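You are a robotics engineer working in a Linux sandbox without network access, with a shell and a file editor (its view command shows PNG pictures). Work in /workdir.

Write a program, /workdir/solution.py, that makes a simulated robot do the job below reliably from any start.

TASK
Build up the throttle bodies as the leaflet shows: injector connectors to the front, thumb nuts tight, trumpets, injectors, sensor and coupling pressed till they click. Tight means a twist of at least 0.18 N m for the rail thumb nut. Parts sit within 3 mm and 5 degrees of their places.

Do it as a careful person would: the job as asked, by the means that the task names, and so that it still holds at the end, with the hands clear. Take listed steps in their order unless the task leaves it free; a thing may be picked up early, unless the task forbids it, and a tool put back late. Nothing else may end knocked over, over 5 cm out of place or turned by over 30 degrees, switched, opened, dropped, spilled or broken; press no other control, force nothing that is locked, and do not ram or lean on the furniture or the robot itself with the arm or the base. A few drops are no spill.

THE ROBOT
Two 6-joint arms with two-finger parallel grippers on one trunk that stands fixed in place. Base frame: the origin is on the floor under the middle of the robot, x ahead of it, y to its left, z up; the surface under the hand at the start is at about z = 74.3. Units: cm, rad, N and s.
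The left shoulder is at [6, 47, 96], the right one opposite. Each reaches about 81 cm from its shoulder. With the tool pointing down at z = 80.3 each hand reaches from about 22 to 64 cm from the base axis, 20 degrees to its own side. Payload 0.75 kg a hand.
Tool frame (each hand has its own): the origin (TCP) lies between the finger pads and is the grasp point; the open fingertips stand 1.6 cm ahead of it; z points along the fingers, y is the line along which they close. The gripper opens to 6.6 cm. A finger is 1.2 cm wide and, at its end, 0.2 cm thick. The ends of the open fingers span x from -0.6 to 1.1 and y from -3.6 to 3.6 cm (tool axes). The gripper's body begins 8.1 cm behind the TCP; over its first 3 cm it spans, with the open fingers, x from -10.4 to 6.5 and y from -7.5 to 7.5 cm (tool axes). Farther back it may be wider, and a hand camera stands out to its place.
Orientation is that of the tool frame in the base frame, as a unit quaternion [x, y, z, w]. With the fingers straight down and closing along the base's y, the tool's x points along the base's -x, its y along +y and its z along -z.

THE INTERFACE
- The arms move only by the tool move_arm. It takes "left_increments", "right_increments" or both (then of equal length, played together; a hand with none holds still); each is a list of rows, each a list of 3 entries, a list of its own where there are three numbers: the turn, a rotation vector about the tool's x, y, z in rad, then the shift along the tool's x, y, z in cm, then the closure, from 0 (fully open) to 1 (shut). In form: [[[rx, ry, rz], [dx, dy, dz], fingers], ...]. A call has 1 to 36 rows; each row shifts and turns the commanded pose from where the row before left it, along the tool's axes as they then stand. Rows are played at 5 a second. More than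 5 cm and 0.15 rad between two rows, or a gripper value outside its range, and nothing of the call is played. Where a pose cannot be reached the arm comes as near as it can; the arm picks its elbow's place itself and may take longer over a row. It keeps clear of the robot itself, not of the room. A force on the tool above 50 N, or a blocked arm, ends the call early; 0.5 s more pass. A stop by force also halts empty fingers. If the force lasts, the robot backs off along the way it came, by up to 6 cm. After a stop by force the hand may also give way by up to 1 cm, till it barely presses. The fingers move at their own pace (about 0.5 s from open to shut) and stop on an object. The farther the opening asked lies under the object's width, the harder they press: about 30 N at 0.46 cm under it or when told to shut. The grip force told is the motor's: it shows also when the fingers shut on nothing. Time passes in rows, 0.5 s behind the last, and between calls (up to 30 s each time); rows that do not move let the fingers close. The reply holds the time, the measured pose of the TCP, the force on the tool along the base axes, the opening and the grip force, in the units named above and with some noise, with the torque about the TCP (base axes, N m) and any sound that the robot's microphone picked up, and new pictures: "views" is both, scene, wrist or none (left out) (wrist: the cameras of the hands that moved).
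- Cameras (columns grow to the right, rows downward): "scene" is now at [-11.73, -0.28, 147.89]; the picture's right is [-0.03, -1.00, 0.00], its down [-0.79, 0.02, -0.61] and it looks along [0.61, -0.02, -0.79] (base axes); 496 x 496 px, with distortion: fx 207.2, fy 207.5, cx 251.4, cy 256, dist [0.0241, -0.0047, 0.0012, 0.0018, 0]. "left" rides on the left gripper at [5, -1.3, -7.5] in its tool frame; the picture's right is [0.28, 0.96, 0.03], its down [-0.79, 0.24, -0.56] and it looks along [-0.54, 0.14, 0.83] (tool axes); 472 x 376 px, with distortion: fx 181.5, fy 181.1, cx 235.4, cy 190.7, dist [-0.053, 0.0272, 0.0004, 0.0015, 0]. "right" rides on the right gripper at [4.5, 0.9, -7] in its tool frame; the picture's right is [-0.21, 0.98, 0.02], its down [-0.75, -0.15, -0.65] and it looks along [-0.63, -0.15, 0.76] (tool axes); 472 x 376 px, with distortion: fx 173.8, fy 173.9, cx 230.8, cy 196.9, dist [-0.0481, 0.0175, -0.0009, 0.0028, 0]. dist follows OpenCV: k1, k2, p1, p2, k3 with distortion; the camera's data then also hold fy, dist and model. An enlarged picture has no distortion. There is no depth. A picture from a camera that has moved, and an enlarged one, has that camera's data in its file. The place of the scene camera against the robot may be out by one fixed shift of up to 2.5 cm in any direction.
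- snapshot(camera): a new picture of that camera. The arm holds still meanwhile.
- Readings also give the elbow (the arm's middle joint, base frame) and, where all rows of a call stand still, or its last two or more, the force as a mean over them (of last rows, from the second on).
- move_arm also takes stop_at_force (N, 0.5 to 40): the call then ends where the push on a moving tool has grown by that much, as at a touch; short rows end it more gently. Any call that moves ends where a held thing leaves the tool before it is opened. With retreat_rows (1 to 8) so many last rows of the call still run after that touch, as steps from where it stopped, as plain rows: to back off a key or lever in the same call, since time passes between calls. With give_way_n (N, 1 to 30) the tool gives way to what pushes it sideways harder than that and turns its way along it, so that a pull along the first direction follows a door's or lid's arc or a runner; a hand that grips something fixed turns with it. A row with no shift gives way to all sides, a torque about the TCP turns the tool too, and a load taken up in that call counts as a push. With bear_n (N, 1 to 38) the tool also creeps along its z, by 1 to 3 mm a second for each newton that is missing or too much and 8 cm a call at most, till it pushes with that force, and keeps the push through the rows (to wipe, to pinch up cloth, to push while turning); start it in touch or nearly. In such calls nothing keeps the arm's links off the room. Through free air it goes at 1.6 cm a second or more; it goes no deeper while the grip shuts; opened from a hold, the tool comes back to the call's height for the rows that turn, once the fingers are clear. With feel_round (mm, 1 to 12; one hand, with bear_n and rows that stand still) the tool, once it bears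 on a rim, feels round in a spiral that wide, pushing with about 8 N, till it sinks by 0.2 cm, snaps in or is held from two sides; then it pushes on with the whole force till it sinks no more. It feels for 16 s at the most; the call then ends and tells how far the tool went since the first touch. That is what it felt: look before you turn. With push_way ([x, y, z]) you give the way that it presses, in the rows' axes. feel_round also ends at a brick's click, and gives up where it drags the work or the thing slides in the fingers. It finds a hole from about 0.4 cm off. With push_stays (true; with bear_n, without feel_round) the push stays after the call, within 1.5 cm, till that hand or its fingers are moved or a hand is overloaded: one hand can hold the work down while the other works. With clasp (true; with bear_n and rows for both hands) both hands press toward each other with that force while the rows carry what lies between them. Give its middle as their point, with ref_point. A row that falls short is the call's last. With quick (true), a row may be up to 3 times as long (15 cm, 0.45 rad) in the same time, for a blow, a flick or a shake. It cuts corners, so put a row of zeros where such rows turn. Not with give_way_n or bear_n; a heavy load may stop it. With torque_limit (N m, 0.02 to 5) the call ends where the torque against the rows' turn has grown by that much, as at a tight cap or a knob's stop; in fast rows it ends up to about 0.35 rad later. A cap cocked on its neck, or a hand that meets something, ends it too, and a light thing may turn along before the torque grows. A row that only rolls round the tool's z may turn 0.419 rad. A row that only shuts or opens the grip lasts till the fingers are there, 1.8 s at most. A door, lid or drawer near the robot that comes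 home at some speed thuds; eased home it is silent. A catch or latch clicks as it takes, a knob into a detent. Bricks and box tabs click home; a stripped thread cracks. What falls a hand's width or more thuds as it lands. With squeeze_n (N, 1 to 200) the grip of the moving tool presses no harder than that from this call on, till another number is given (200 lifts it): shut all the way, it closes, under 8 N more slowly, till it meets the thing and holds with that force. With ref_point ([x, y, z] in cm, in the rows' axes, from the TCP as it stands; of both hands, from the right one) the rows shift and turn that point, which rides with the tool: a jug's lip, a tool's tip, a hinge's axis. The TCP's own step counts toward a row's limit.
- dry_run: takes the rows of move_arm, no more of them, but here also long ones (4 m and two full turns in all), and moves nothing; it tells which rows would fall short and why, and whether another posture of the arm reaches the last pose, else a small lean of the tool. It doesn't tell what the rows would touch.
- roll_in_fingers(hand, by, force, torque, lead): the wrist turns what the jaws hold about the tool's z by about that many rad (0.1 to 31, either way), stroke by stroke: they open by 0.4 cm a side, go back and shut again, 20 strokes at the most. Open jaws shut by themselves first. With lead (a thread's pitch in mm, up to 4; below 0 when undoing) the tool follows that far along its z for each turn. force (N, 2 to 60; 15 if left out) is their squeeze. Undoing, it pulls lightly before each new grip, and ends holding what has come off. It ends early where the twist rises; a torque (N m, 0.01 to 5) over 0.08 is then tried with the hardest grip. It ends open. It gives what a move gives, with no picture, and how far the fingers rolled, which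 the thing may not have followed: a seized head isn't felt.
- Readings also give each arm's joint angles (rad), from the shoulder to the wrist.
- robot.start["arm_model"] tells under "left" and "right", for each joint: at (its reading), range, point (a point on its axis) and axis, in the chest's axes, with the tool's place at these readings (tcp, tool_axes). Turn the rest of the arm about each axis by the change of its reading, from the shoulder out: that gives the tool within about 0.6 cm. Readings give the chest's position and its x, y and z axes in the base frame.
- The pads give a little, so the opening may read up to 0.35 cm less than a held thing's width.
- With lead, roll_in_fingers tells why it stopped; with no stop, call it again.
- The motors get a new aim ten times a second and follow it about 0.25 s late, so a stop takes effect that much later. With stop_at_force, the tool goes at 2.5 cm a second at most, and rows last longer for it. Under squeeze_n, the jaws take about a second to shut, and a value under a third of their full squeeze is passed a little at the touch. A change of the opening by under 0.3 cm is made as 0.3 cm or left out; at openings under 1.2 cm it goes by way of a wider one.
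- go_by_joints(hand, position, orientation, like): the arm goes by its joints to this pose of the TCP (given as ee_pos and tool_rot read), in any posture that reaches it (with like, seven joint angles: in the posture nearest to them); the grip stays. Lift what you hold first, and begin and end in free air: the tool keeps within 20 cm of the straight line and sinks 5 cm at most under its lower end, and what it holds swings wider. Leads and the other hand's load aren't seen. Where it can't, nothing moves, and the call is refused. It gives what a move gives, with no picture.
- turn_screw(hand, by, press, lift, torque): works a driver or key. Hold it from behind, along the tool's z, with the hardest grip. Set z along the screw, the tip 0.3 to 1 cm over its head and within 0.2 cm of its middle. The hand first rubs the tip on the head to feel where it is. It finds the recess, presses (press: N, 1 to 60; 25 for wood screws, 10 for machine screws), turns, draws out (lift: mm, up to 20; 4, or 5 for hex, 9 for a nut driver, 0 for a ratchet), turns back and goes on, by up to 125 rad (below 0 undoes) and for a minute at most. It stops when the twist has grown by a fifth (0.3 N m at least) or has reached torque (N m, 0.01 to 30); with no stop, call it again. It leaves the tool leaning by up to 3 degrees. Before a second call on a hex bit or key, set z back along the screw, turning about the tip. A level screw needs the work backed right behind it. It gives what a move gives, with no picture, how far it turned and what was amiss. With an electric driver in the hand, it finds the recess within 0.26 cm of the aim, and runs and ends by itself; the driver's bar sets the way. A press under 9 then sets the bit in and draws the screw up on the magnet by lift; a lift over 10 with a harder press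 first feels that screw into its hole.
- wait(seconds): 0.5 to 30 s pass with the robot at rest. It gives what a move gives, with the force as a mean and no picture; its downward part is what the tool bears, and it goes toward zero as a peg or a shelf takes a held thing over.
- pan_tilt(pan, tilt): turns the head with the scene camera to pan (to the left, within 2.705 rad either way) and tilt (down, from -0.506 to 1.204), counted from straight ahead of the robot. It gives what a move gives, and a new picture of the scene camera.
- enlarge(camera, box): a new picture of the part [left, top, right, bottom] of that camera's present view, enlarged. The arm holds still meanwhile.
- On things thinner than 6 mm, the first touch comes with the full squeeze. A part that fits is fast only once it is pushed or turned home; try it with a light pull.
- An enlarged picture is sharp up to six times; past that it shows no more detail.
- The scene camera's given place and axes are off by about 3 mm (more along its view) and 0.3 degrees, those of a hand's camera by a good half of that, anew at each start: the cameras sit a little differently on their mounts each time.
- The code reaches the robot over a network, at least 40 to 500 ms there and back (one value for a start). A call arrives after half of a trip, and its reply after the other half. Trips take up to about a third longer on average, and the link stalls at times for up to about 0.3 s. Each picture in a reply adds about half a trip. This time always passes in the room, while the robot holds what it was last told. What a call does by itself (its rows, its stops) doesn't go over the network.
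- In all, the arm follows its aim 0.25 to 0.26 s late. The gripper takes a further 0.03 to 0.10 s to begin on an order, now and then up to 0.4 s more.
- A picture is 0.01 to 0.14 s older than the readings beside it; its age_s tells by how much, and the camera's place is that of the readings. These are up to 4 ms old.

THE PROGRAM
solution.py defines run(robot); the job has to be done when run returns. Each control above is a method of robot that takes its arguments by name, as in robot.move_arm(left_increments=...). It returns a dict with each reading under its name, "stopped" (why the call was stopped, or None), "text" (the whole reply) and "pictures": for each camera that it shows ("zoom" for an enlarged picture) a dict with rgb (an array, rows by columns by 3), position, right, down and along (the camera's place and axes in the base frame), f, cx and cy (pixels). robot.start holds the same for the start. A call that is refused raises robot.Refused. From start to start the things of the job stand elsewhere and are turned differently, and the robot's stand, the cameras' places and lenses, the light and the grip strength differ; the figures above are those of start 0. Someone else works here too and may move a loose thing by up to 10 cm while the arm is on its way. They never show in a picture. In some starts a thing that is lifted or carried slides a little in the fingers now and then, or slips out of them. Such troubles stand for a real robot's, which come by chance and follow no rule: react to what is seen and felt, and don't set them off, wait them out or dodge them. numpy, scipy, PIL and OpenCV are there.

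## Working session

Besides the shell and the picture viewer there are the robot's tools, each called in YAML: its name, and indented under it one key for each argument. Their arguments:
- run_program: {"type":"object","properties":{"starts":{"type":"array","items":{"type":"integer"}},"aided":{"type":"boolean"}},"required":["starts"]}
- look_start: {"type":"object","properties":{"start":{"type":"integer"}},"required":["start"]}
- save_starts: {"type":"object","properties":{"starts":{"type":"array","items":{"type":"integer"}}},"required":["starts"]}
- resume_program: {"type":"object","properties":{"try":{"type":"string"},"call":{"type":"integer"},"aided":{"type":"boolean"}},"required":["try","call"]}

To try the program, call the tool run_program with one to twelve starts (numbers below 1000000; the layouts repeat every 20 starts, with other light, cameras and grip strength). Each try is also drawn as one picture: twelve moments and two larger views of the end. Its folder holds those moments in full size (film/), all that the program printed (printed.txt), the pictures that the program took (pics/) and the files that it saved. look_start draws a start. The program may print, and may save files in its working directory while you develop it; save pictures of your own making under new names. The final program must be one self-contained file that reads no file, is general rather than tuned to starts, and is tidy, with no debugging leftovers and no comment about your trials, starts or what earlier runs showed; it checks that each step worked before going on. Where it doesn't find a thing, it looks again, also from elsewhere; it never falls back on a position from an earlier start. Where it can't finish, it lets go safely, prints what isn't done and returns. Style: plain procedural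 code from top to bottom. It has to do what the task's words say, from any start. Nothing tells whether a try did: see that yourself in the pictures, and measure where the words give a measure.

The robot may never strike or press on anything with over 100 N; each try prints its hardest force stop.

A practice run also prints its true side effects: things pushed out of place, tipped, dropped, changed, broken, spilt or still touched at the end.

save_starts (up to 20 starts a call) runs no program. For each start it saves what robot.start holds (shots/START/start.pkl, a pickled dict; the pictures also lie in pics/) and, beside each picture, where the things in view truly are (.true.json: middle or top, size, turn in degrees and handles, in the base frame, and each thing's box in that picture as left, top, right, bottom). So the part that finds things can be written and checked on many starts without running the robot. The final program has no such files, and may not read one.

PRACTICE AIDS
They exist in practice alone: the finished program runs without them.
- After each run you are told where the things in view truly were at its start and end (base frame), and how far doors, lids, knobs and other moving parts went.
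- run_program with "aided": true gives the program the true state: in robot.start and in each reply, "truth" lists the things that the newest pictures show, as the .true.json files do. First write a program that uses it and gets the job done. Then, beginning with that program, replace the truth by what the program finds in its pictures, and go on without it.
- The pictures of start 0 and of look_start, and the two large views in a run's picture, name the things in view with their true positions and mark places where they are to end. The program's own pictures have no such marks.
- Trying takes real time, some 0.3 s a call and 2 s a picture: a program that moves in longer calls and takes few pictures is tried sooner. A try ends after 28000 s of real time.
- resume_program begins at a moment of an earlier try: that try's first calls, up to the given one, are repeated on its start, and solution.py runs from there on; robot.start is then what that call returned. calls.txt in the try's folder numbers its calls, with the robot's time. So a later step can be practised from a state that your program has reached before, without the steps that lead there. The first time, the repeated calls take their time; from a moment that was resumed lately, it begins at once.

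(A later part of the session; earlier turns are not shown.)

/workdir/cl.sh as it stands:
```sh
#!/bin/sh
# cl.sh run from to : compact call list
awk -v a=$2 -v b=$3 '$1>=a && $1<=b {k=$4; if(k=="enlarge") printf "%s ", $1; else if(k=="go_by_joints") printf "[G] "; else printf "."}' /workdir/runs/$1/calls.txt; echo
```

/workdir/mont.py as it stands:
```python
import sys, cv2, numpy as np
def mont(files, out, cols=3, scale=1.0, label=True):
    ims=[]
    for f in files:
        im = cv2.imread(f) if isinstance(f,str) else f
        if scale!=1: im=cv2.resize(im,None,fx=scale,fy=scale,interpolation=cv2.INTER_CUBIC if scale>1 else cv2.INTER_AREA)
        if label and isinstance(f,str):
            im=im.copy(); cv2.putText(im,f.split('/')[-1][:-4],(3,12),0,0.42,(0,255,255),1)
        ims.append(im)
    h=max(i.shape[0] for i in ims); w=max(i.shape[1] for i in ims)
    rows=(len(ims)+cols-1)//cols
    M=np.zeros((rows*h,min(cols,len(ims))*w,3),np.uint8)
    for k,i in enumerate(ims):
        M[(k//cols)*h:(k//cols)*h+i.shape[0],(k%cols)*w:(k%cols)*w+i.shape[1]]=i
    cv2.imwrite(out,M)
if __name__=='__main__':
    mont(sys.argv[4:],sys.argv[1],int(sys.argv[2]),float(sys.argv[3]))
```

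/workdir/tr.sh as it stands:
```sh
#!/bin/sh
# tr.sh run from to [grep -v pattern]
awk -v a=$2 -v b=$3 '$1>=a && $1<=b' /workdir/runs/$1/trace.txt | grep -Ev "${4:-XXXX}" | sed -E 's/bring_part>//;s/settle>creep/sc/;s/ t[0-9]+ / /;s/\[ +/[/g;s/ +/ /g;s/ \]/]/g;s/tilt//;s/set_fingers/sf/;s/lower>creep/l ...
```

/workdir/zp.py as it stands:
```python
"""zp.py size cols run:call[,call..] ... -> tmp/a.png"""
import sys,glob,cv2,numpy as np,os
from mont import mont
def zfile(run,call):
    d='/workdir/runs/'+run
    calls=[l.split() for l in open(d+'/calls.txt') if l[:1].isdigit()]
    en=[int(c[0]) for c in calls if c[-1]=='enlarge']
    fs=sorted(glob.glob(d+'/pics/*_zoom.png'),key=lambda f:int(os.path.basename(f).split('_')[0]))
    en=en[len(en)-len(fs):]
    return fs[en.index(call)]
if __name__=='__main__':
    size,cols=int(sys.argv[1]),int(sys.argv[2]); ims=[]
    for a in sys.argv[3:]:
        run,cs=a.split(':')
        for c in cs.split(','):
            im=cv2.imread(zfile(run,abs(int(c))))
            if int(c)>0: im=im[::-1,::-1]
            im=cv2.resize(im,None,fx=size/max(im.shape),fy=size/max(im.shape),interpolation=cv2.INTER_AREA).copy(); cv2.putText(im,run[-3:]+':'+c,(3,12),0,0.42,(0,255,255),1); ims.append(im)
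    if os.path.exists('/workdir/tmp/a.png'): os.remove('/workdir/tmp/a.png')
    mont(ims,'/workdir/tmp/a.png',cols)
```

```bash
cd /workdir && ./tr.sh 069_start354 365 485 ">sc |dab>lo" | cut -c1-125 | head -70; ./cl.sh 069_start354 430 485
```

```text
365 SEE inspect r injector [0.04 0.05 -1.74 0.03 0.1 5.88] q 0.8
365 SITS injector [-0.11 -3.3 2.22] [0.3 0.6] -1.0
365 MARK 2
367 survey>park>travel r - p[54.34 8.62 26.55] [-0.9 0.6] yaw-109.6 F[1 0 3] gap5.54 g0.2 T0.01 
370 SEE bank_in s bank [1.19 -0.11 0.02 -0. 0.01 -0.33] q 0.69
371 pick>grip>travel l - p[-19.32 29.87 9.76] [11.7 24.9] yaw-117.3 F[2 0 4] gap4.54 g0.1 T0.02 
372 SEE see_loose l injector [-0.52 -0.06 0.01 -0.06 0. -1.9] q 0.81
373 grip>sc l - p[-18.73 29.77 7.88] [13.4 24.4] yaw-118.7 F[-1 0 3] gap2.42 g0.0 T-0.04 
374 grip>sc l - p[-18.52 30.47 6.21] [14.2 25.8] yaw-119.5 F[0 -1 3] gap2.42 g0.0 T-0.02 
375 grip>sc l - p[-18.5 30.63 4.94] [14.3 26.2] yaw-119.1 F[-2 1 3] gap2.42 g0.0 T-0.03 
376 pick>grip>sf l - p[-18.52 30.76 5.01] [14.3 26.6] yaw-118.7 F[-3 2 5] gap1.06 g30.7 T-0.02 
377 pick>creep l injector p[-18.59 30.46 2.9] [-0.1 0.1] yaw0.7 F[10 -5 -4] gap0.73 g31.1 T0.02 
378 SEE see_load l injector [0.21 0.04 -0.05 1.9 2.81 -3.81] q 0.73
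380 insert>line_up>travel l injector p[-7.28 -3.41 5.46] [-0.7 -0.5] yaw-149.9 F[3 -2 2] gap0.72 g31.4 T-0.08 
381 SEE see_bank l bank [0.05 0.22 -0.06 0.83 -0.11 0.06] q 0.74
382 SEE see_load l injector [0.06 0.05 0.04 1.43 0.6 -0.25] q 0.61
383 dab>sc l injector p[-7.55 -3.25 4.25] [2.1 1.1] yaw-151.0 F[3 -2 3] gap0.72 g30.9 T-0.12 
384 dab>sc l injector p[-7.58 -3.38 3.92] [2.4 1.2] yaw-151.0 F[-3 4 2] gap0.72 g30.7 T-0.12 
385 dab>sc l injector p[-7.46 -3.54 3.81] [1.8 1.8] yaw-151.2 F[-8 10 1] gap0.72 g30.8 T0.03 
386 dab>sc l injector p[-7.32 -3.57 3.94] [1.5 1.9] yaw-151.3 F[2 -2 -4] gap0.72 g31.2 T0.03 
387 dab>sc l injector p[-7.28 -3.11 4.09] [1.5 0.6] yaw-150.9 F[5 -6 -3] gap0.72 g30.8 T-0.06 
388 dab>sc l injector p[-7.34 -3.24 3.97] [1.6 0.9] yaw-150.8 F[3 -4 1] gap0.72 g30.7 T-0.05 
389 dab>sc l injector p[-7.47 -3.35 3.98] [1.8 1.1] yaw-151.1 F[-2 2 0] gap0.72 g30.5 T0.07 
395 insert>dab>relax l injector p[-7.3 -3.33 3.32] [1.5 1.6] yaw-150.7 F[3 -3 1] gap0.73 g31.1 T0.01 
396 SEE see_load l injector [0. -0. 0.07 0.33 -0.83 -0.71] q 0.71
397 insert>line_up>glide l injector p[-7.31 -3.45 5.35] [-0.2 -0.4] yaw-149.7 F[8 -10 -3] gap0.73 g30.7 T-0.12 
398 SEE see_bank l bank [-0. 0.21 0.02 0.65 -0.23 0.17] q 0.71
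399 SEE see_load l injector [-0.03 -0.02 -0.04 -1.56 0.71 -0.38] q 0.69
400 insert>line_up>glide l injector p[-7.32 -3.28 5.54] [-0.5 -0.9] yaw-150.0 F[-1 1 -5] gap0.72 g30.5 T0.1 
401 SEE see_bank l bank [0.03 0.22 0. 0.64 -0.21 0.17] q 0.72
402 SEE see_load l injector [0.03 -0.01 -0.01 0.11 0.01 0.31] q 0.68
403 dab>sc l injector p[-7.31 -3.32 4.71] [-0. -0.4] yaw-150.0 F[-5 7 1] gap0.72 g31.5 T-0.06 
404 dab>sc l injector p[-7.21 -3.35 4.31] [-0.7 -0.1] yaw-150.0 F[1 -2 3] gap0.72 g31.1 T-0.1 
405 dab>sc l injector p[-7.66 -3.53 3.82] [0.5 0.4] yaw-150.2 F[-1 2 1] gap0.72 g30.9 T-0.08 
406 dab>sc l injector p[-7.34 -3.19 4.22] [-0.1 -0.4] yaw-149.8 F[9 -11 -3] gap0.72 g30.9 T-0.07 
407 dab>sc l injector p[-7.5 -3.38 4.34] [0.2 0.1] yaw-150.0 F[-8 9 1] gap0.72 g31.2 T0.1 
408 dab>sc l injector p[-7.49 -3.39 4.3] [0.2 0.1] yaw-150.1 F[-4 6 1] gap0.72 g30.6 T0.05 
414 insert>dab>relax l injector p[-7.38 -3.41 2.79] [-0. 0.3] yaw-150.0 F[-4 5 -1] gap0.73 g30.6 T0.01 
415 SEE see_load l injector [0.03 0.04 0.04 0.55 -0.21 -0.04] q 0.69
416 insert>draw_off>relax l injector p[-7.43 -3.37 2.84] [0.5 0.1] yaw-150.0 F[-5 5 -1] gap0.73 g31.4 T0.08 
417 insert>draw_off>sf l - p[-7.36 -3.38 7.13] [3. -33.7] yaw94.9 F[-1 0 -1] gap2.42 g0.0 T0.07 
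418 insert>draw_off>creep l - p[-7.38 -2.62 10.59] [4.7 -32.4] yaw94.5 F[6 -8 -3] gap2.42 g0.1 T0.0 
420 hover>park>travel l - p[-62.82 7.54 26.41] [0.6 0.2] yaw-69.8 F[2 -1 3] gap2.42 g0.0 T0.0 
422 inspect>hover>travel r - p[-7.09 -3.3 11.35] [-7.5 3.2] yaw-21.1 F[1 2 3] gap5.54 g0.0 T0.02 
423 SEE see_bank r bank [0.05 0.04 0.06 -0.09 -0.02 -0.01] q 0.61
424 SEE inspect r injector [0.02 0.14 -1.51 -0.09 0.33 4.25] q 0.75
424 SITS injector [-7.48 -3.31 2.45] [0.4 0.4] -145.8
426 grip>park>travel r - p[54.34 8.56 26.17] [-1. 0.6] yaw-109.5 F[1 0 4] gap5.54 g0.1 T0.02 
428 pick>grip>travel l - p[-7.26 -3.55 12.27] [1.7 0.4] yaw-160.7 F[2 -1 3] gap4.54 g0.1 T0.02 
429 SEE see_bank l bank [-0.07 0.01 -0.03 -0.1 -0.24 -0.43] q 0.7
430 grip>sc l - p[-7.88 -3.4 9.86] [0.4 -0.1] yaw-160.7 F[0 3 3] gap2.42 g0.1 T0.0 
431 grip>sc l - p[-7.56 -3.22 9.71] [1.3 0.3] yaw-160.8 F[-2 4 1] gap2.42 g0.0 T0.01 
432 grip>sc l - p[-7.5 -3.24 8.28] [0.6 0.5] yaw-160.8 F[-2 4 2] gap2.42 g0.1 T-0.05 
433 grip>sc l - p[-7.49 -3.28 7.15] [0.6 -0.1] yaw-160.8 F[-1 3 2] gap2.42 g0.0 T-0.02 
434 pick>grip>sf l - p[-7.32 -3.39 7.08] [1.1 -0.3] yaw-160.5 F[-2 3 2] gap0.83 g5.6 T0.01 
435 pick>grip>sf l - p[-7.32 -3.38 7.08] [1.1 -0.3] yaw-160.5 F[-1 2 2] gap0.77 g22.1 T0.0 
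436 pick>creep l injector p[-7.64 -3.37 4.6] [0.3 0.3] yaw-145.9 F[1 -3 -5] gap0.77 g22.1 T-0.02 
437 SEE see_load l injector [-0.05 -0.16 0.02 -1.09 -1.23 -0.49] q 0.79
438 EVENT move_arm {'stopped in row 24 (left hand)': 'the held thing left the tool; the commanded pose is now the measured on
438 insert>line_up>glide l injector p[-7.64 -3.48 5.81] [-1.2 0.3] yaw-16.5 F[-2 2 -1] gap0.06 g0.2 T0.02 
438 PRINT Trying again: a move was stopped: stopped in row 24 (left hand): the held thing left the tool; the commanded pose i
439 EVENT move_arm {'heard': 'thud, thud'} 
439 recover>relax l injector p[-7.55 -3.45 5.86] [-1.6 0.4] yaw-16.5 F[0 -2 -4] gap0.06 g0.0 T-0.02 thud, thud
440 SEE see_load l injector [-0.04 -0.71 -0.41 -3.4 4.52 17.5] q 0.34
441 SEE see_load l injector [0.03 -0.97 -0.57 -7.82 5.22 -2.15] q 0.31
442 recover>glide l - p[-7.47 -3.15 18.04] [4.1 1.6] yaw-30.6 F[0 0 -4] gap0.06 g0.1 T-0.02 
446 survey>park>travel l - p[-62.83 7.1 26.89] [0.3 -0.4] yaw-69.3 F[4 0 3] gap0.06 g0.0 T0.06 
449 SEE bank_in s bank [1.02 0.04 0.02 -0. 0.01 -0.44] q 0.69
452 SEE bank_in s bank [0. 0.01 0.02 -0. 0.01 -0.] q 0.68
453 survey>travel l - p[-15.45 12.9 23.25] [4.3 4.1] yaw-133.2 F[10 -9 3] gap6.58 g0.1 T0.02 
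.......437 ..440 441 .[G] [G] ..447 448 449 450 451 452 .454 ..457 ..460 461 462 ...466 467 468 ...472 ..475 ..478 ..481 .[G] [G] 485 
```

View /workdir/runs/069_start354/film.png

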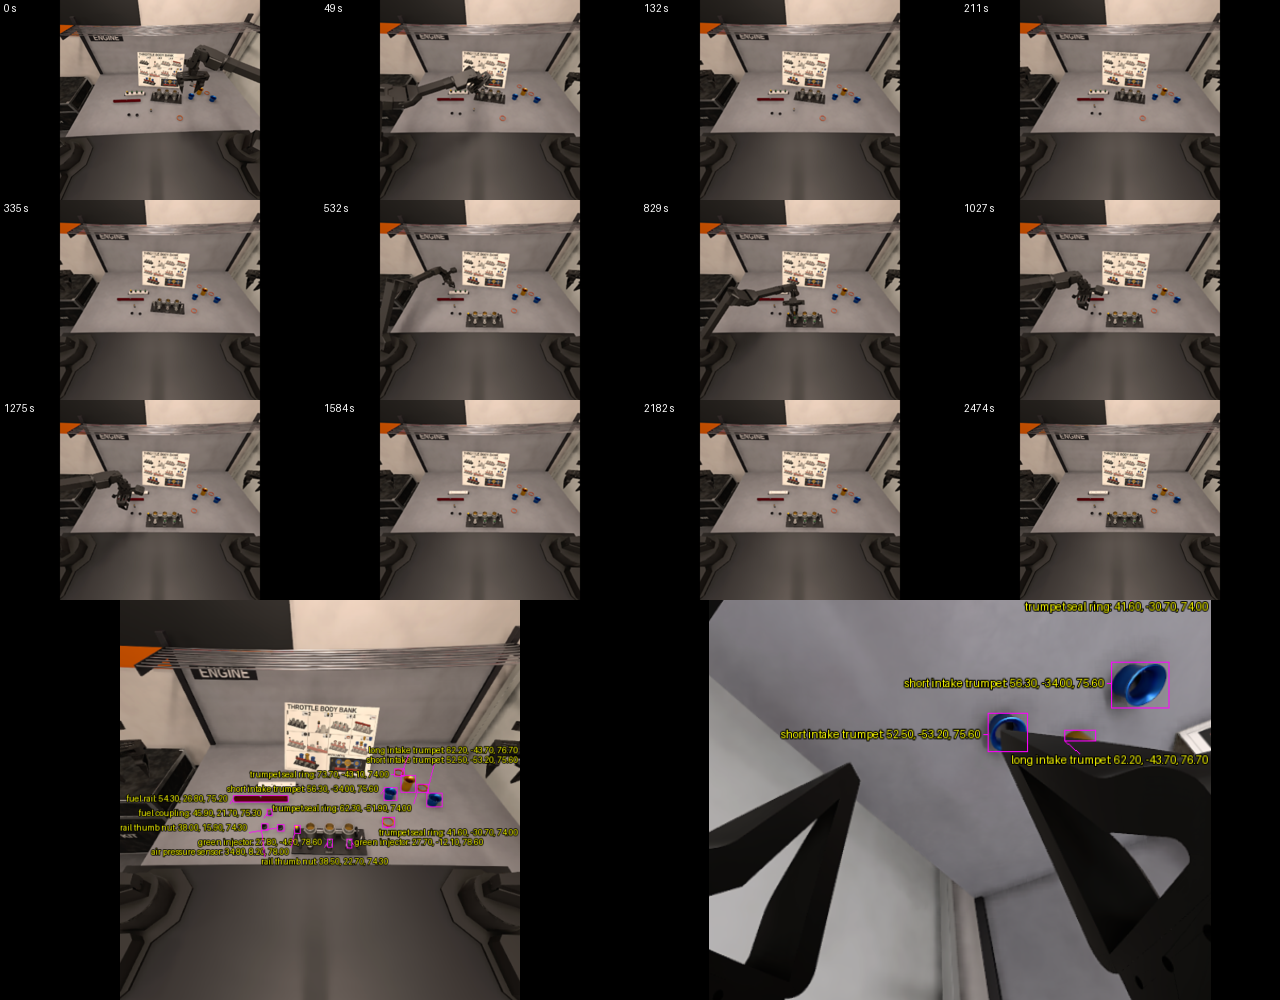

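```bash
cd /workdir && ./tr.sh 069_start352 971 1060 ">sc |press" | cut -c1-125 | head -70; ./cl.sh 069_start352 960 1060
```

```text
971 MARK 10
973 survey>park>travel r - p[52.15 6.24 24.98] [0.3 0.6] yaw-110.8 F[1 0 3] gap5.52 g0.1 T0.0 
976 SEE bank_in s bank [0.47 -0.04 0. -0.03 0.01 -0.36] q 0.7
977 pick>grip>travel r - p[47.35 25.91 7.75] [-6.4 5.] yaw-29.8 F[2 -1 2] gap6.59 g0.0 T0.02 
978 SEE see_loose r short trumpet [-0.2 -0.26 -0.08 -0.36 0.58 -0.03] q 0.89
979 grip>sc r - p[47.47 25.92 5.57] [-6.7 4.2] yaw-29.6 F[3 -1 3] gap6.59 g0.1 T0.02 
980 grip>sc r - p[47.59 26. 4.27] [-6.6 4.2] yaw-29.9 F[2 1 2] gap6.59 g0.1 T0.02 
981 grip>sc r - p[47.67 25.89 2.25] [-6.5 3.7] yaw-30.1 F[-3 0 2] gap6.59 g0.1 T-0.01 
982 grip>sc r - p[47.36 25.92 2.31] [-6.2 3.6] yaw-29.9 F[4 -2 -5] gap6.59 g0.1 T-0.01 
983 grip>sc r - p[47.28 26.21 2.73] [-6.6 4.4] yaw-30.0 F[5 -1 -4] gap6.59 g0.1 T0.04 
984 grip>sc r - p[47.38 26.24 2.72] [-6.8 4.5] yaw-29.9 F[-5 2 1] gap6.59 g0.0 T0.02 
985 grip>sc r - p[47.51 26.16 2.69] [-6.5 4.3] yaw-29.7 F[-6 0 2] gap6.59 g0.0 T-0.08 
986 pick>grip>sf r - p[47.52 26.05 2.66] [-6.4 4.1] yaw-29.7 F[-4 1 2] gap5.04 g31.2 T0.04 
987 pick>creep r short trumpet p[47.51 25.82 2.19] [-0.8 0.8] yaw90.5 F[4 -1 -5] gap5.04 g30.7 T-0.02 
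988 SEE see_load r short trumpet [-0.01 -0.05 0.11 0.83 -0.66 0.18] q 0.8
990 insert>line_up>travel r short trumpet p[-7.18 2.14 9.26] [1.2 -0.9] yaw89.8 F[1 2 3] gap5.04 g31.1 T-0.03 
991 SEE see_bank r bank [0.09 -0.01 0.12 0.02 -0.1 -0.06] q 0.53
991 SEE see_bank r bank [-0.75 -0.5 0.06 -0.02 -0.09 -0.08] q 0.53
991 SEE see_bank r bank [0.09 -1.01 0.12 0.03 -0.1 -0.06] q 0.53
991 SEE see_bank r bank [0.96 -0.51 0.12 0.03 -0.1 -0.05] q 0.53
991 SEE see_bank r bank [0.96 0.49 0.12 0.03 -0.1 -0.05] q 0.53
991 SEE see_bank r bank [0.09 0.99 0.12 0.03 -0.1 -0.05] q 0.53
991 SEE see_bank r bank [-0.77 0.49 0.12 0.03 -0.1 -0.05] q 0.53
992 SEE see_load r short trumpet [-0.04 -0.02 0. -0.41 0.2 0.03] q 0.75
993 dab>sc r short trumpet p[-7.04 1.98 8.03] [0.1 0.3] yaw90.2 F[-4 -6 0] gap5.04 g30.9 T-0.01 
994 dab>sc r short trumpet p[-7. 2.14 7.99] [-0.1 0.] yaw90.2 F[-1 -2 1] gap5.04 g31.1 T0.02 
995 dab>sc r short trumpet p[-7.03 2.15 7.92] [0.1 0.] yaw89.8 F[-4 -7 0] gap5.04 g31.0 T0.01 
996 dab>sc r short trumpet p[-7.16 2.1 7.88] [0. -0.4] yaw89.7 F[4 9 -1] gap5.04 g31.1 T-0.03 
997 dab>lo r short trumpet p[-7.13 1.92 7.46] [0. -0.1] yaw90.0 F[1 2 2] gap5.04 g31.0 T-0.02 
998 dab>lo r short trumpet p[-7.16 1.99 7.36] [0.1 -0.] yaw90.5 F[0 -1 4] gap5.04 g31.7 T-0.03 
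999 dab>lo r short trumpet p[-6.99 1.98 6.78] [-0.5 0.3] yaw90.4 F[-5 -10 1] gap5.04 g30.8 T0.04 
1000 dab>lo r short trumpet p[-7.15 2.13 6.72] [-0.3 -0.1] yaw89.6 F[-3 -2 4] gap5.04 g31.1 T-0.02 
1001 dab>lo r short trumpet p[-7.2 2.13 6.71] [-0. 0.3] yaw89.7 F[-1 -2 7] gap5.04 g31.1 T-0.04 
1002 insert>dab>relax r short trumpet p[-7.18 2.15 6.9] [-0.2 0.3] yaw89.7 F[-6 -10 -2] gap5.04 g31.1 T0.04 
1003 SEE see_load r short trumpet [0.01 0.03 0.1 -0.61 0.42 -0.06] q 0.66
1013 insert>draw_off>relax r short trumpet p[-6.76 1.87 5.13] [-2.1 1.6] yaw89.3 F[1 5 -2] gap4.24 g30.9 T0.02 
1014 insert>draw_off>sf r - p[-6.92 1.97 7.65] [-4.9 3.] yaw-30.7 F[2 5 -1] gap6.53 g0.0 T0.0 
1015 insert>draw_off>creep r - p[-6.51 1.72 10.69] [-4.8 2.9] yaw-30.6 F[0 0 -5] gap6.55 g0.1 T-0.03 
1017 hover>park>travel r - p[52.13 6.24 24.89] [0.2 0.4] yaw-110.7 F[1 0 3] gap6.55 g0.1 T-0.04 
1019 inspect>hover>travel l - p[-6.88 1.8 15.12] [2.4 2.4] yaw-151.2 F[1 -2 3] gap5.52 g0.1 T0.06 
1020 SEE see_bank l bank [-0.04 0.11 0.05 0.01 0. -0.03] q 0.5
1020 SEE see_bank l bank [-0.91 -0.38 0.05 0.01 0.01 -0.03] q 0.5
1020 SEE see_bank l bank [-0.04 -0.88 0.06 0.01 0.01 -0.04] q 0.5
1020 SEE see_bank l bank [0.82 -0.38 0.05 0.01 0. -0.04] q 0.5
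1020 SEE see_bank l bank [0.82 0.61 0.05 0.01 -0. -0.04] q 0.5
1020 SEE see_bank l bank [-0.04 1.1 0.04 0.01 0. -0.03] q 0.51
1020 SEE see_bank l bank [-0.91 0.61 0.05 0.01 0.01 -0.03] q 0.51
1021 SEE inspect l short trumpet [-0.12 0.03 -1.1 0.95 -2.16 -0.06] q 0.0
1021 SITS short trumpet [-7.15 2.05 7.13] [-1.3 -0.4] 89.5
1021 PRINT Trying again: the short trumpet is not on its seat
1022 recover>relax l - p[-7.54 1.86 15.15] [2.4 3.5] yaw-151.4 F[-4 6 -2] gap5.52 g0.1 T-0.02 
1023 recover>sf l - p[-7.55 1.86 15.15] [2.4 3.5] yaw-151.4 F[-4 7 -2] gap5.52 g0.0 T0.0 
1024 recover>glide l - p[-7.28 1.8 16.16] [2.1 4.3] yaw-152.0 F[-1 1 -5] gap5.52 g0.0 T-0.02 
1028 survey>park>travel l - p[-64.92 6.97 23.79] [0.6 1.3] yaw-70.1 F[1 1 4] gap5.52 g0.0 T-0.03 
1031 SEE bank_in s bank [0.61 0.57 0. -0.02 -0. -0.53] q 0.65
1032 SEE identify short trumpet [31.7 6.5 78.9] up 0.1 q 0.64
1033 pick>grip>travel r - p[21.82 35.09 7.66] [-5.9 20.7] yaw-74.5 F[3 0 2] gap6.55 g0.1 T-0.07 
1034 SEE see_loose r short trumpet [-0.08 -0.22 -0. -0.1 0.1 0.01] q 0.78
1035 grip>sc r - p[22.07 35.55 5.23] [-5.2 21.] yaw-74.3 F[-9 -3 2] gap6.55 g0.0 T-0.01 
1036 grip>sc r - p[22.13 36.34 4.76] [-5.8 22.7] yaw-75.0 F[4 1 4] gap6.55 g0.0 T-0.03 
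1037 grip>sc r - p[22.27 36.09 4.26] [-5.6 22.1] yaw-75.0 F[-8 -2 1] gap6.55 g0.0 T0.0 
1038 grip>sc r - p[22.06 36.44 2.93] [-5.6 23.] yaw-74.9 F[-3 -2 1] gap6.55 g0.0 T0.01 
1039 grip>sc r - p[22. 36.28 2.4] [-6. 22.5] yaw-74.5 F[-13 -4 0] gap6.55 g0.0 T0.02 
1040 pick>grip>sf r - p[22. 36.28 2.4] [-6.1 22.5] yaw-74.5 F[-8 -3 2] gap5.08 g30.7 T0.04 
1041 pick>creep r short trumpet p[22.24 35.77 1.66] [-0.1 0.9] yaw90.4 F[0 0 -5] gap5.08 g31.4 T0.01 
1042 SEE see_load r short trumpet [-0.02 0.08 -0.11 -0.09 -0.4 0.27] q 0.83
1043 insert>line_up>travel r short trumpet p[-7.37 2.1 9.74] [1.6 -0.6] yaw149.9 F[1 1 2] gap5.06 g30.9 T0.04 
1044 SEE see_bank r bank [0.16 0.1 0. 0.06 -0.11 0.12] q 0.58
1044 SEE see_bank r bank [-0.7 -0.4 -0.01 0.08 -0.12 0.15] q 0.58
1044 SEE see_bank r bank [0.17 -0.9 -0.01 0.08 -0.12 0.14] q 0.58
..........970 971 ..974 975 976 .978 .........988 ..991 992 ..........1003 ................1020 1021 ...[G] [G] ..1029 1030 1031 1032 .1034 .......1042 .1044 1045 .............1059 .
```

```bash
cd /workdir && ./tr.sh 069_start352 1003 1015 | cut -c1-125; rm -f tmp/a.png; python3 zp.py 330 4 069_start352:971,069_start352:1003,069_start352:1020,069_start352:1032,069_start352:1296 ; ./tr.sh 069_start352 1288 1310 ">sc |press|recover" | cut -c1-125
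```

```text
1003 SEE see_load r short trumpet [0.01 0.03 0.1 -0.61 0.42 -0.06] q 0.66
1004 insert>press>strain r short trumpet p[-7.21 2.12 7.09] [-0.8 0.8] yaw89.5 F[-4 -6 1] gap5.04 g30.8 T0.0 
1005 insert>press>strain r short trumpet p[-7.19 2.13 6.83] [-0.8 0.8] yaw89.5 F[-3 -5 3] gap5.04 g30.7 T0.01 
1006 insert>press>strain r short trumpet p[-7.19 2.14 6.81] [-0.8 0.8] yaw89.5 F[-3 -5 9] gap5.04 g31.0 T0.05 
1007 insert>press>strain r short trumpet p[-7.24 2.13 6.78] [-0.7 0.8] yaw89.5 F[0 3 18] gap5.04 g31.0 T0.01 
1008 insert>press>strain r short trumpet p[-7.21 2.14 6.74] [-0.7 0.8] yaw89.6 F[1 3 19] gap5.04 g30.5 T-0.02 
1009 insert>press>strain r short trumpet p[-7.2 2.13 6.72] [-0.7 0.8] yaw89.5 F[-3 -5 20] gap5.04 g30.3 T-0.01 
1010 insert>press>strain r short trumpet p[-7.2 2.1 6.64] [-0.9 1.1] yaw89.5 F[1 3 24] gap5.04 g30.4 T-0.05 
1011 insert>press>strain r short trumpet p[-6.22 1.47 3.54] [-4. 3.] yaw89.5 F[2 5 14] gap4.26 g30.6 T-0.03 
1012 insert>press r short trumpet p[-6.72 1.8 5.2] [-2.2 1.8] yaw89.5 F[1 6 -3] gap4.24 g31.5 T0.0 
1013 insert>draw_off>relax r short trumpet p[-6.76 1.87 5.13] [-2.1 1.6] yaw89.3 F[1 5 -2] gap4.24 g30.9 T0.02 
1014 insert>draw_off>sf r - p[-6.92 1.97 7.65] [-4.9 3.] yaw-30.7 F[2 5 -1] gap6.53 g0.0 T0.0 
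1015 insert>draw_off>creep r - p[-6.51 1.72 10.69] [-4.8 2.9] yaw-30.6 F[0 0 -5] gap6.55 g0.1 T-0.03 
1288 push_home>draw_off>creep r - p[0.19 1.8 15.51] [-1.3 1.1] yaw-32.2 F[3 2 -2] gap1.99 g0.0 T0.0 
1288 MARK 12
1290 survey>park>travel r - p[52.24 6.49 24.79] [0.6 0.6] yaw-110.6 F[1 1 4] gap1.99 g0.0 T-0.03 
1293 SEE bank_in s bank [0.45 -0.09 0. 0. -0. -0.51] q 0.63
1294 SEE identify short trumpet [31.8 6.2 78.9] up 0.1 q 0.73
1295 pick>grip>travel l - p[-16.04 2.18 7.13] [44.8 -0.7] yaw-176.9 F[2 0 3] gap6.59 g0.0 T-0.16 
1296 SEE see_loose l short trumpet [-0.88 -0.62 -0.58 82.93 4.37 0.03] q 0.31
1296 PRINT Trying again: the short trumpet does not lie as it did
1302 survey>park>travel l - p[-64.31 6.06 24.79] [0.1 0.4] yaw-69.3 F[1 0 5] gap6.59 g0.1 T0.03 
1305 SEE bank_in s bank [-0. 0.01 0. -0. -0. 0.04] q 0.62
1306 SEE identify short trumpet [31.6 6.1 78.9] up 0.1 q 0.72
1307 pick>grip>travel l - p[-16.12 1.57 7.09] [44.6 -0.8] yaw-177.0 F[2 -1 2] gap6.59 g0.0 T-0.17 
1308 SEE see_loose l short trumpet [-0.76 -0.6 -0.58 83.13 4.48 -0.1] q 0.29
1308 PRINT Trying again: the short trumpet does not lie as it didTraceback (most recent call last):
  File "/workdir/zp.py", line 14, in <module>
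    run,cs=a.split(':')
    ^^^^^^
ValueError: too many values to unpack (expected 2)
```

View /workdir/tmp/a.png

```text
The path /workdir/tmp/a.png does not exist. Please provide a valid path.
```

```bash
cd /workdir && rm -f tmp/a.png; python3 zp.py 330 4 069_start352:971,1003,1020,1031,1032,1296,1293,1294
```

```text
(no output)
```

View /workdir/tmp/a.png

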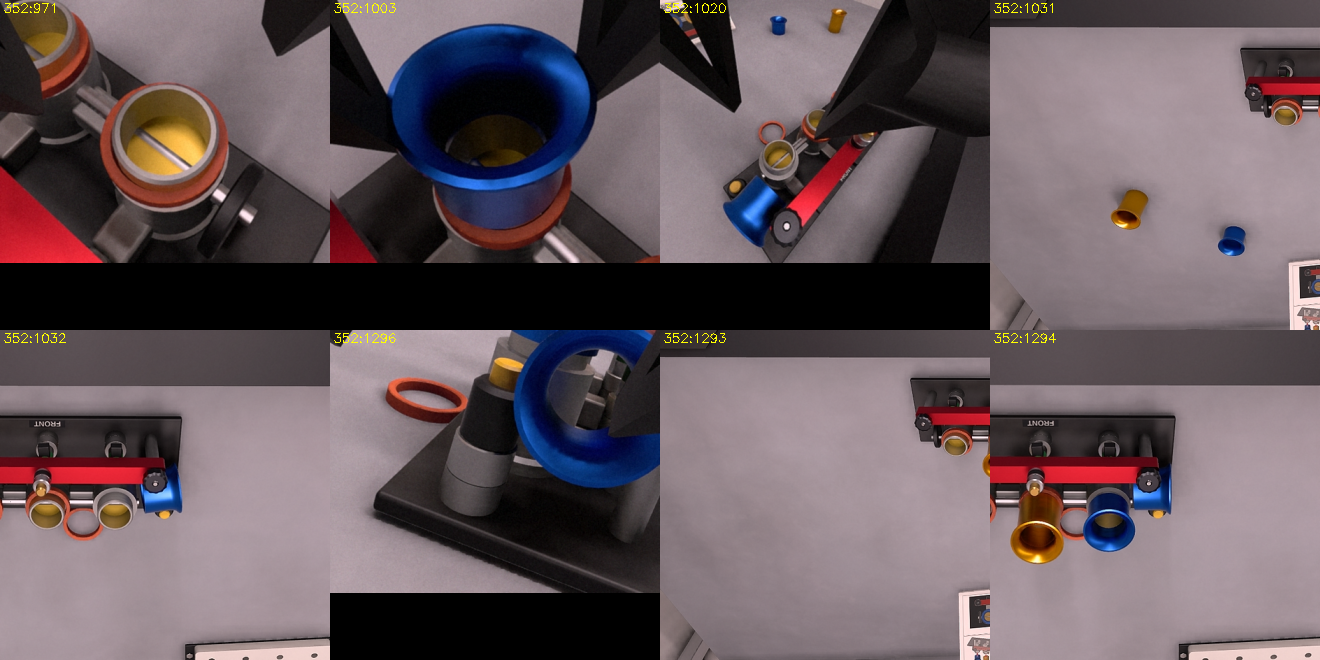

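```bash
cd /workdir && for r in runs/0{43,48,49,54,63,69}_*; do [ -f $r/trace.txt ] && grep -A1 "EVENT.*held thing left" $r/trace.txt | grep -v "EVENT\|^--" | sed -E 's/\[ +/[/g;s/ +/ /g' | awk -v r=${r#runs/} -v f="$(grep -h FAILED $r/printed.txt)" '{print r,$1,$3,$4,$5,$6,$7,$8,$9,"|",f}'; done | cut -c1-150; ./tr.sh 069_start349 350 560 ">sc |see_bank|line_up>|lo l" | cut -c1-125 | head -50
```

```text
049_start261 486 bring_part>pick>creep l rail p[-41.46 24.88 3.3 ] | 
049_start261 523 bring_part>pick>creep l rail p[-41.58 24.54 3.97] tilt[-0.2 | 
054_start267 1089 bring_part>pick>creep r short trumpet p[57.49 12.15 2.77] | 
054_start272 826 insert>line_up>travel r short trumpet p[46.49 27.21 11.57] | FAILED 13 short trumpet
054_start276 931 set_aside>put_down>travel r short trumpet p[11.3 35.07 8.6 | 
054_start277 383 bring_part>pick>creep l rail p[-35.59 18.55 3.25] tilt[-0.2 | 
063_start345 712 place_ring>sweep_ring>roll r ring p[-7.27 2.67 7.79] tilt[-2.2 | 
063_start345 777 place_ring>sweep_ring>roll r ring p[-0.03 2.49 7.68] tilt[-1. | 
063_start345 823 place_ring>sweep_ring>roll r ring p[7.21 1.04 7.5 ] | 
069_start349 145 bring_bank>slide_bank l - p[-16.13 -5.46 3.27] tilt[20.6 | 
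069_start354 438 insert>line_up>glide l injector p[-7.64 -3.48 5.81] tilt[-1.2 | FAILED 3 injector
069_start355 660 mount>tighten>roll r - p[10.96 -2.42 9.44] tilt[-1.2 | 
350 SEE face_front r injector [0.01 0.01 -0.02 -0.17 -0.1 -0.16] q 0.81
351 push_home>press>strain r - p[0.01 -3.21 6.52] [-0.9 1.] yaw-30.2 F[2 3 8] gap0.73 g20.4 T-0.02 
352 push_home>press>strain r - p[0.05 -3.21 6.52] [-0.8 1.] yaw-30.2 F[-1 -2 10] gap0.73 g21.2 T0.03 
353 push_home>press>strain r - p[0.11 -3.22 6.31] [-0.6 0.7] yaw-30.3 F[0 -1 14] gap0.73 g21.7 T-0.02 
354 push_home>press>strain r - p[0.16 -3.22 6.08] [-0.3 0.8] yaw-30.3 F[2 3 15] gap0.73 g21.8 T0.0 
355 EVENT move_arm {'heard': 'snap'} 
355 push_home>press>strain r - p[0.15 -3.2 5.96] [-0.4 0.4] yaw-30.3 F[3 3 17] gap0.73 g21.0 T0.03 snap
356 push_home>press r - p[0.14 -3.2 5.96] [-0.5 0.4] yaw-30.3 F[1 4 3] gap0.73 g20.5 T0.0 
357 push_home>draw_off>relax r - p[0.14 -3.2 5.96] [-0.5 0.4] yaw-30.3 F[-1 -5 -2] gap0.73 g21.0 T-0.03 
358 push_home>draw_off>sf r - p[0.18 -3.21 5.98] [-0.4 0.3] yaw-30.4 F[-2 -3 0] gap2.44 g0.1 T-0.01 
359 push_home>draw_off>creep r - p[0.05 -3.14 9.32] [-1.9 1.1] yaw-30.3 F[4 6 -2] gap2.44 g0.0 T-0.01 
360 inspect>hover>travel r - p[0.12 -3.35 11.07] [-1.4 1.2] yaw-26.7 F[0 0 2] gap5.53 g0.1 T0.03 
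362 SEE inspect r injector [0.02 0.08 -1.58 -0.1 0.14 0.88] q 0.82
362 SITS injector [-0.08 -3.14 2.25] [0.1 0.4] 2.3
362 MARK 2
364 survey>park>travel r - p[54.05 5.62 26.54] [0. 0.3] yaw-110.0 F[2 0 4] gap5.53 g0.1 T0.0 
367 SEE bank_in s bank [0.41 -0.48 0.02 -0. -0.02 0.24] q 0.66
368 pick>grip>travel l - p[-20.93 33.47 9.48] [15.3 23.1] yaw-122.8 F[2 0 2] gap4.55 g0.0 T-0.01 
369 SEE see_loose l injector [-0.02 -0.07 -0.12 0.15 0.17 -3.18] q 0.79
370 grip>sc l - p[-20.43 33.99 7.37] [16.5 23.9] yaw-125.1 F[-2 0 2] gap2.45 g0.2 T-0.04 
371 grip>sc l - p[-20.08 34.39 5.71] [17.8 24.5] yaw-125.8 F[-3 1 2] gap2.45 g0.1 T-0.02 
372 grip>sc l - p[-20.14 34.71 4.37] [17.8 25.2] yaw-125.8 F[-9 3 3] gap2.45 g0.1 T-0.02 
373 grip>sc l - p[-20.1 34.85 4.32] [17.8 25.6] yaw-125.5 F[-9 5 2] gap2.45 g0.1 T-0.01 
374 pick>grip>sf l - p[-20.1 34.99 4.38] [17.8 26.] yaw-125.6 F[-4 2 2] gap1.34 g33.1 T-0.04 
375 pick>creep l injector p[-20.14 34.36 1.98] [0.2 0.5] yaw-5.8 F[9 -4 -4] gap1.34 g32.9 T0.02 
376 SEE see_load l injector [0.09 0.11 0.06 -2.74 0.29 1.43] q 0.77
380 SEE see_load l injector [0.17 0. 0.16 -0.1 1.22 -1.96] q 0.68
381 dab>sc l injector p[-7.09 -3.17 3.92] [0.9 0.6] yaw-150.6 F[1 -2 3] gap1.34 g32.8 T-0.12 
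382 dab>lo l injector p[-7.17 -3.27 3.41] [1.4 0.9] yaw-150.7 F[-4 6 2] gap1.34 g33.1 T-0.1 
383 dab>lo l injector p[-7.01 -3.24 3.02] [1.1 0.8] yaw-150.4 F[-4 6 2] gap1.34 g33.1 T-0.08 
384 dab>lo l injector p[-7.03 -3.22 2.61] [1.4 0.8] yaw-150.3 F[-6 8 2] gap1.34 g33.4 T-0.11 
385 insert>dab>relax l injector p[-6.98 -3.16 2.58] [1.3 0.6] yaw-150.2 F[0 1 0] gap1.34 g33.1 T0.09 
386 SEE see_load l injector [0.02 0. -0.02 0.12 0.22 -0.17] q 0.69
387 insert>draw_off>relax l injector p[-6.99 -3.16 2.56] [1.4 0.9] yaw-150.5 F[4 -5 -1] gap1.34 g32.7 T-0.04 
388 insert>draw_off>sf l - p[-6.87 -3.65 6.26] [1.6 -30.6] yaw89.7 F[0 0 0] gap2.45 g0.0 T0.0 
389 insert>draw_off>creep l - p[-7.08 -2.8 9.22] [2.7 -29.4] yaw89.1 F[2 -4 -4] gap2.45 g0.1 T0.04 
390 inspect>hover>travel l - p[-7.33 -3.19 11.11] [1.5 1.6] yaw166.4 F[1 -1 3] gap5.45 g0.0 T0.05 
392 SEE inspect l injector [-0.02 0.04 -1.45 -1.74 -0.56 6.3] q 0.78
392 SITS injector [-6.9 -3.13 2.39] [-0.4 0.4] -144.1
394 grip>park>travel l - p[-62.49 5.65 26.02] [0.4 0.5] yaw-69.8 F[3 0 3] gap5.45 g0.1 T-0.02 
396 pick>grip>travel r - p[-6.82 -3.24 11.71] [-1.2 0.5] yaw-159.1 F[1 2 4] gap4.54 g0.0 T-0.01 
398 grip>sc r - p[-6.76 -3.26 9.7] [-1.3 0.4] yaw-159.0 F[0 -3 2] gap2.44 g0.1 T-0.01 
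399 grip>sc r - p[-7.02 -3.14 8.01] [-1.6 0.5] yaw-159.2 F[1 2 3] gap2.44 g0.1 T-0.02 
400 grip>sc r - p[-6.75 -3.23 6.57] [-0.6 0.1] yaw-159.2 F[-1 -4 3] gap2.44 g0.0 T-0.03 
401 grip>sc r - p[-6.79 -3.22 6.41] [-0.5 0.3] yaw-159.2 F[-4 -7 2] gap2.44 g0.3 T-0.01 
402 grip>sc r - p[-7.07 -2.96 6.55] [-1.6 0.4] yaw-159.2 F[6 13 -2] gap2.44 g0.0 T0.03 
403 grip>sc r - p[-7.06 -2.98 6.55] [-1.6 0.3] yaw-159.2 F[5 11 -3] gap2.44 g0.0 T0.01 
404 grip>sc r - p[-6.8 -3.01 6.58] [-0.8 0.6] yaw-159.2 F[3 8 -3] gap2.44 g0.0 T-0.02 
405 grip>sc r - p[-6.79 -3.05 6.58] [-0.7 0.5] yaw-159.2 F[2 4 -4] gap2.44 g0.1 T0.01 
406 pick>grip>sf r - p[-6.83 -3.19 6.58] [-1. 0.2] yaw-159.3 F[3 6 -2] gap0.78 g4.6 T0.02 
```

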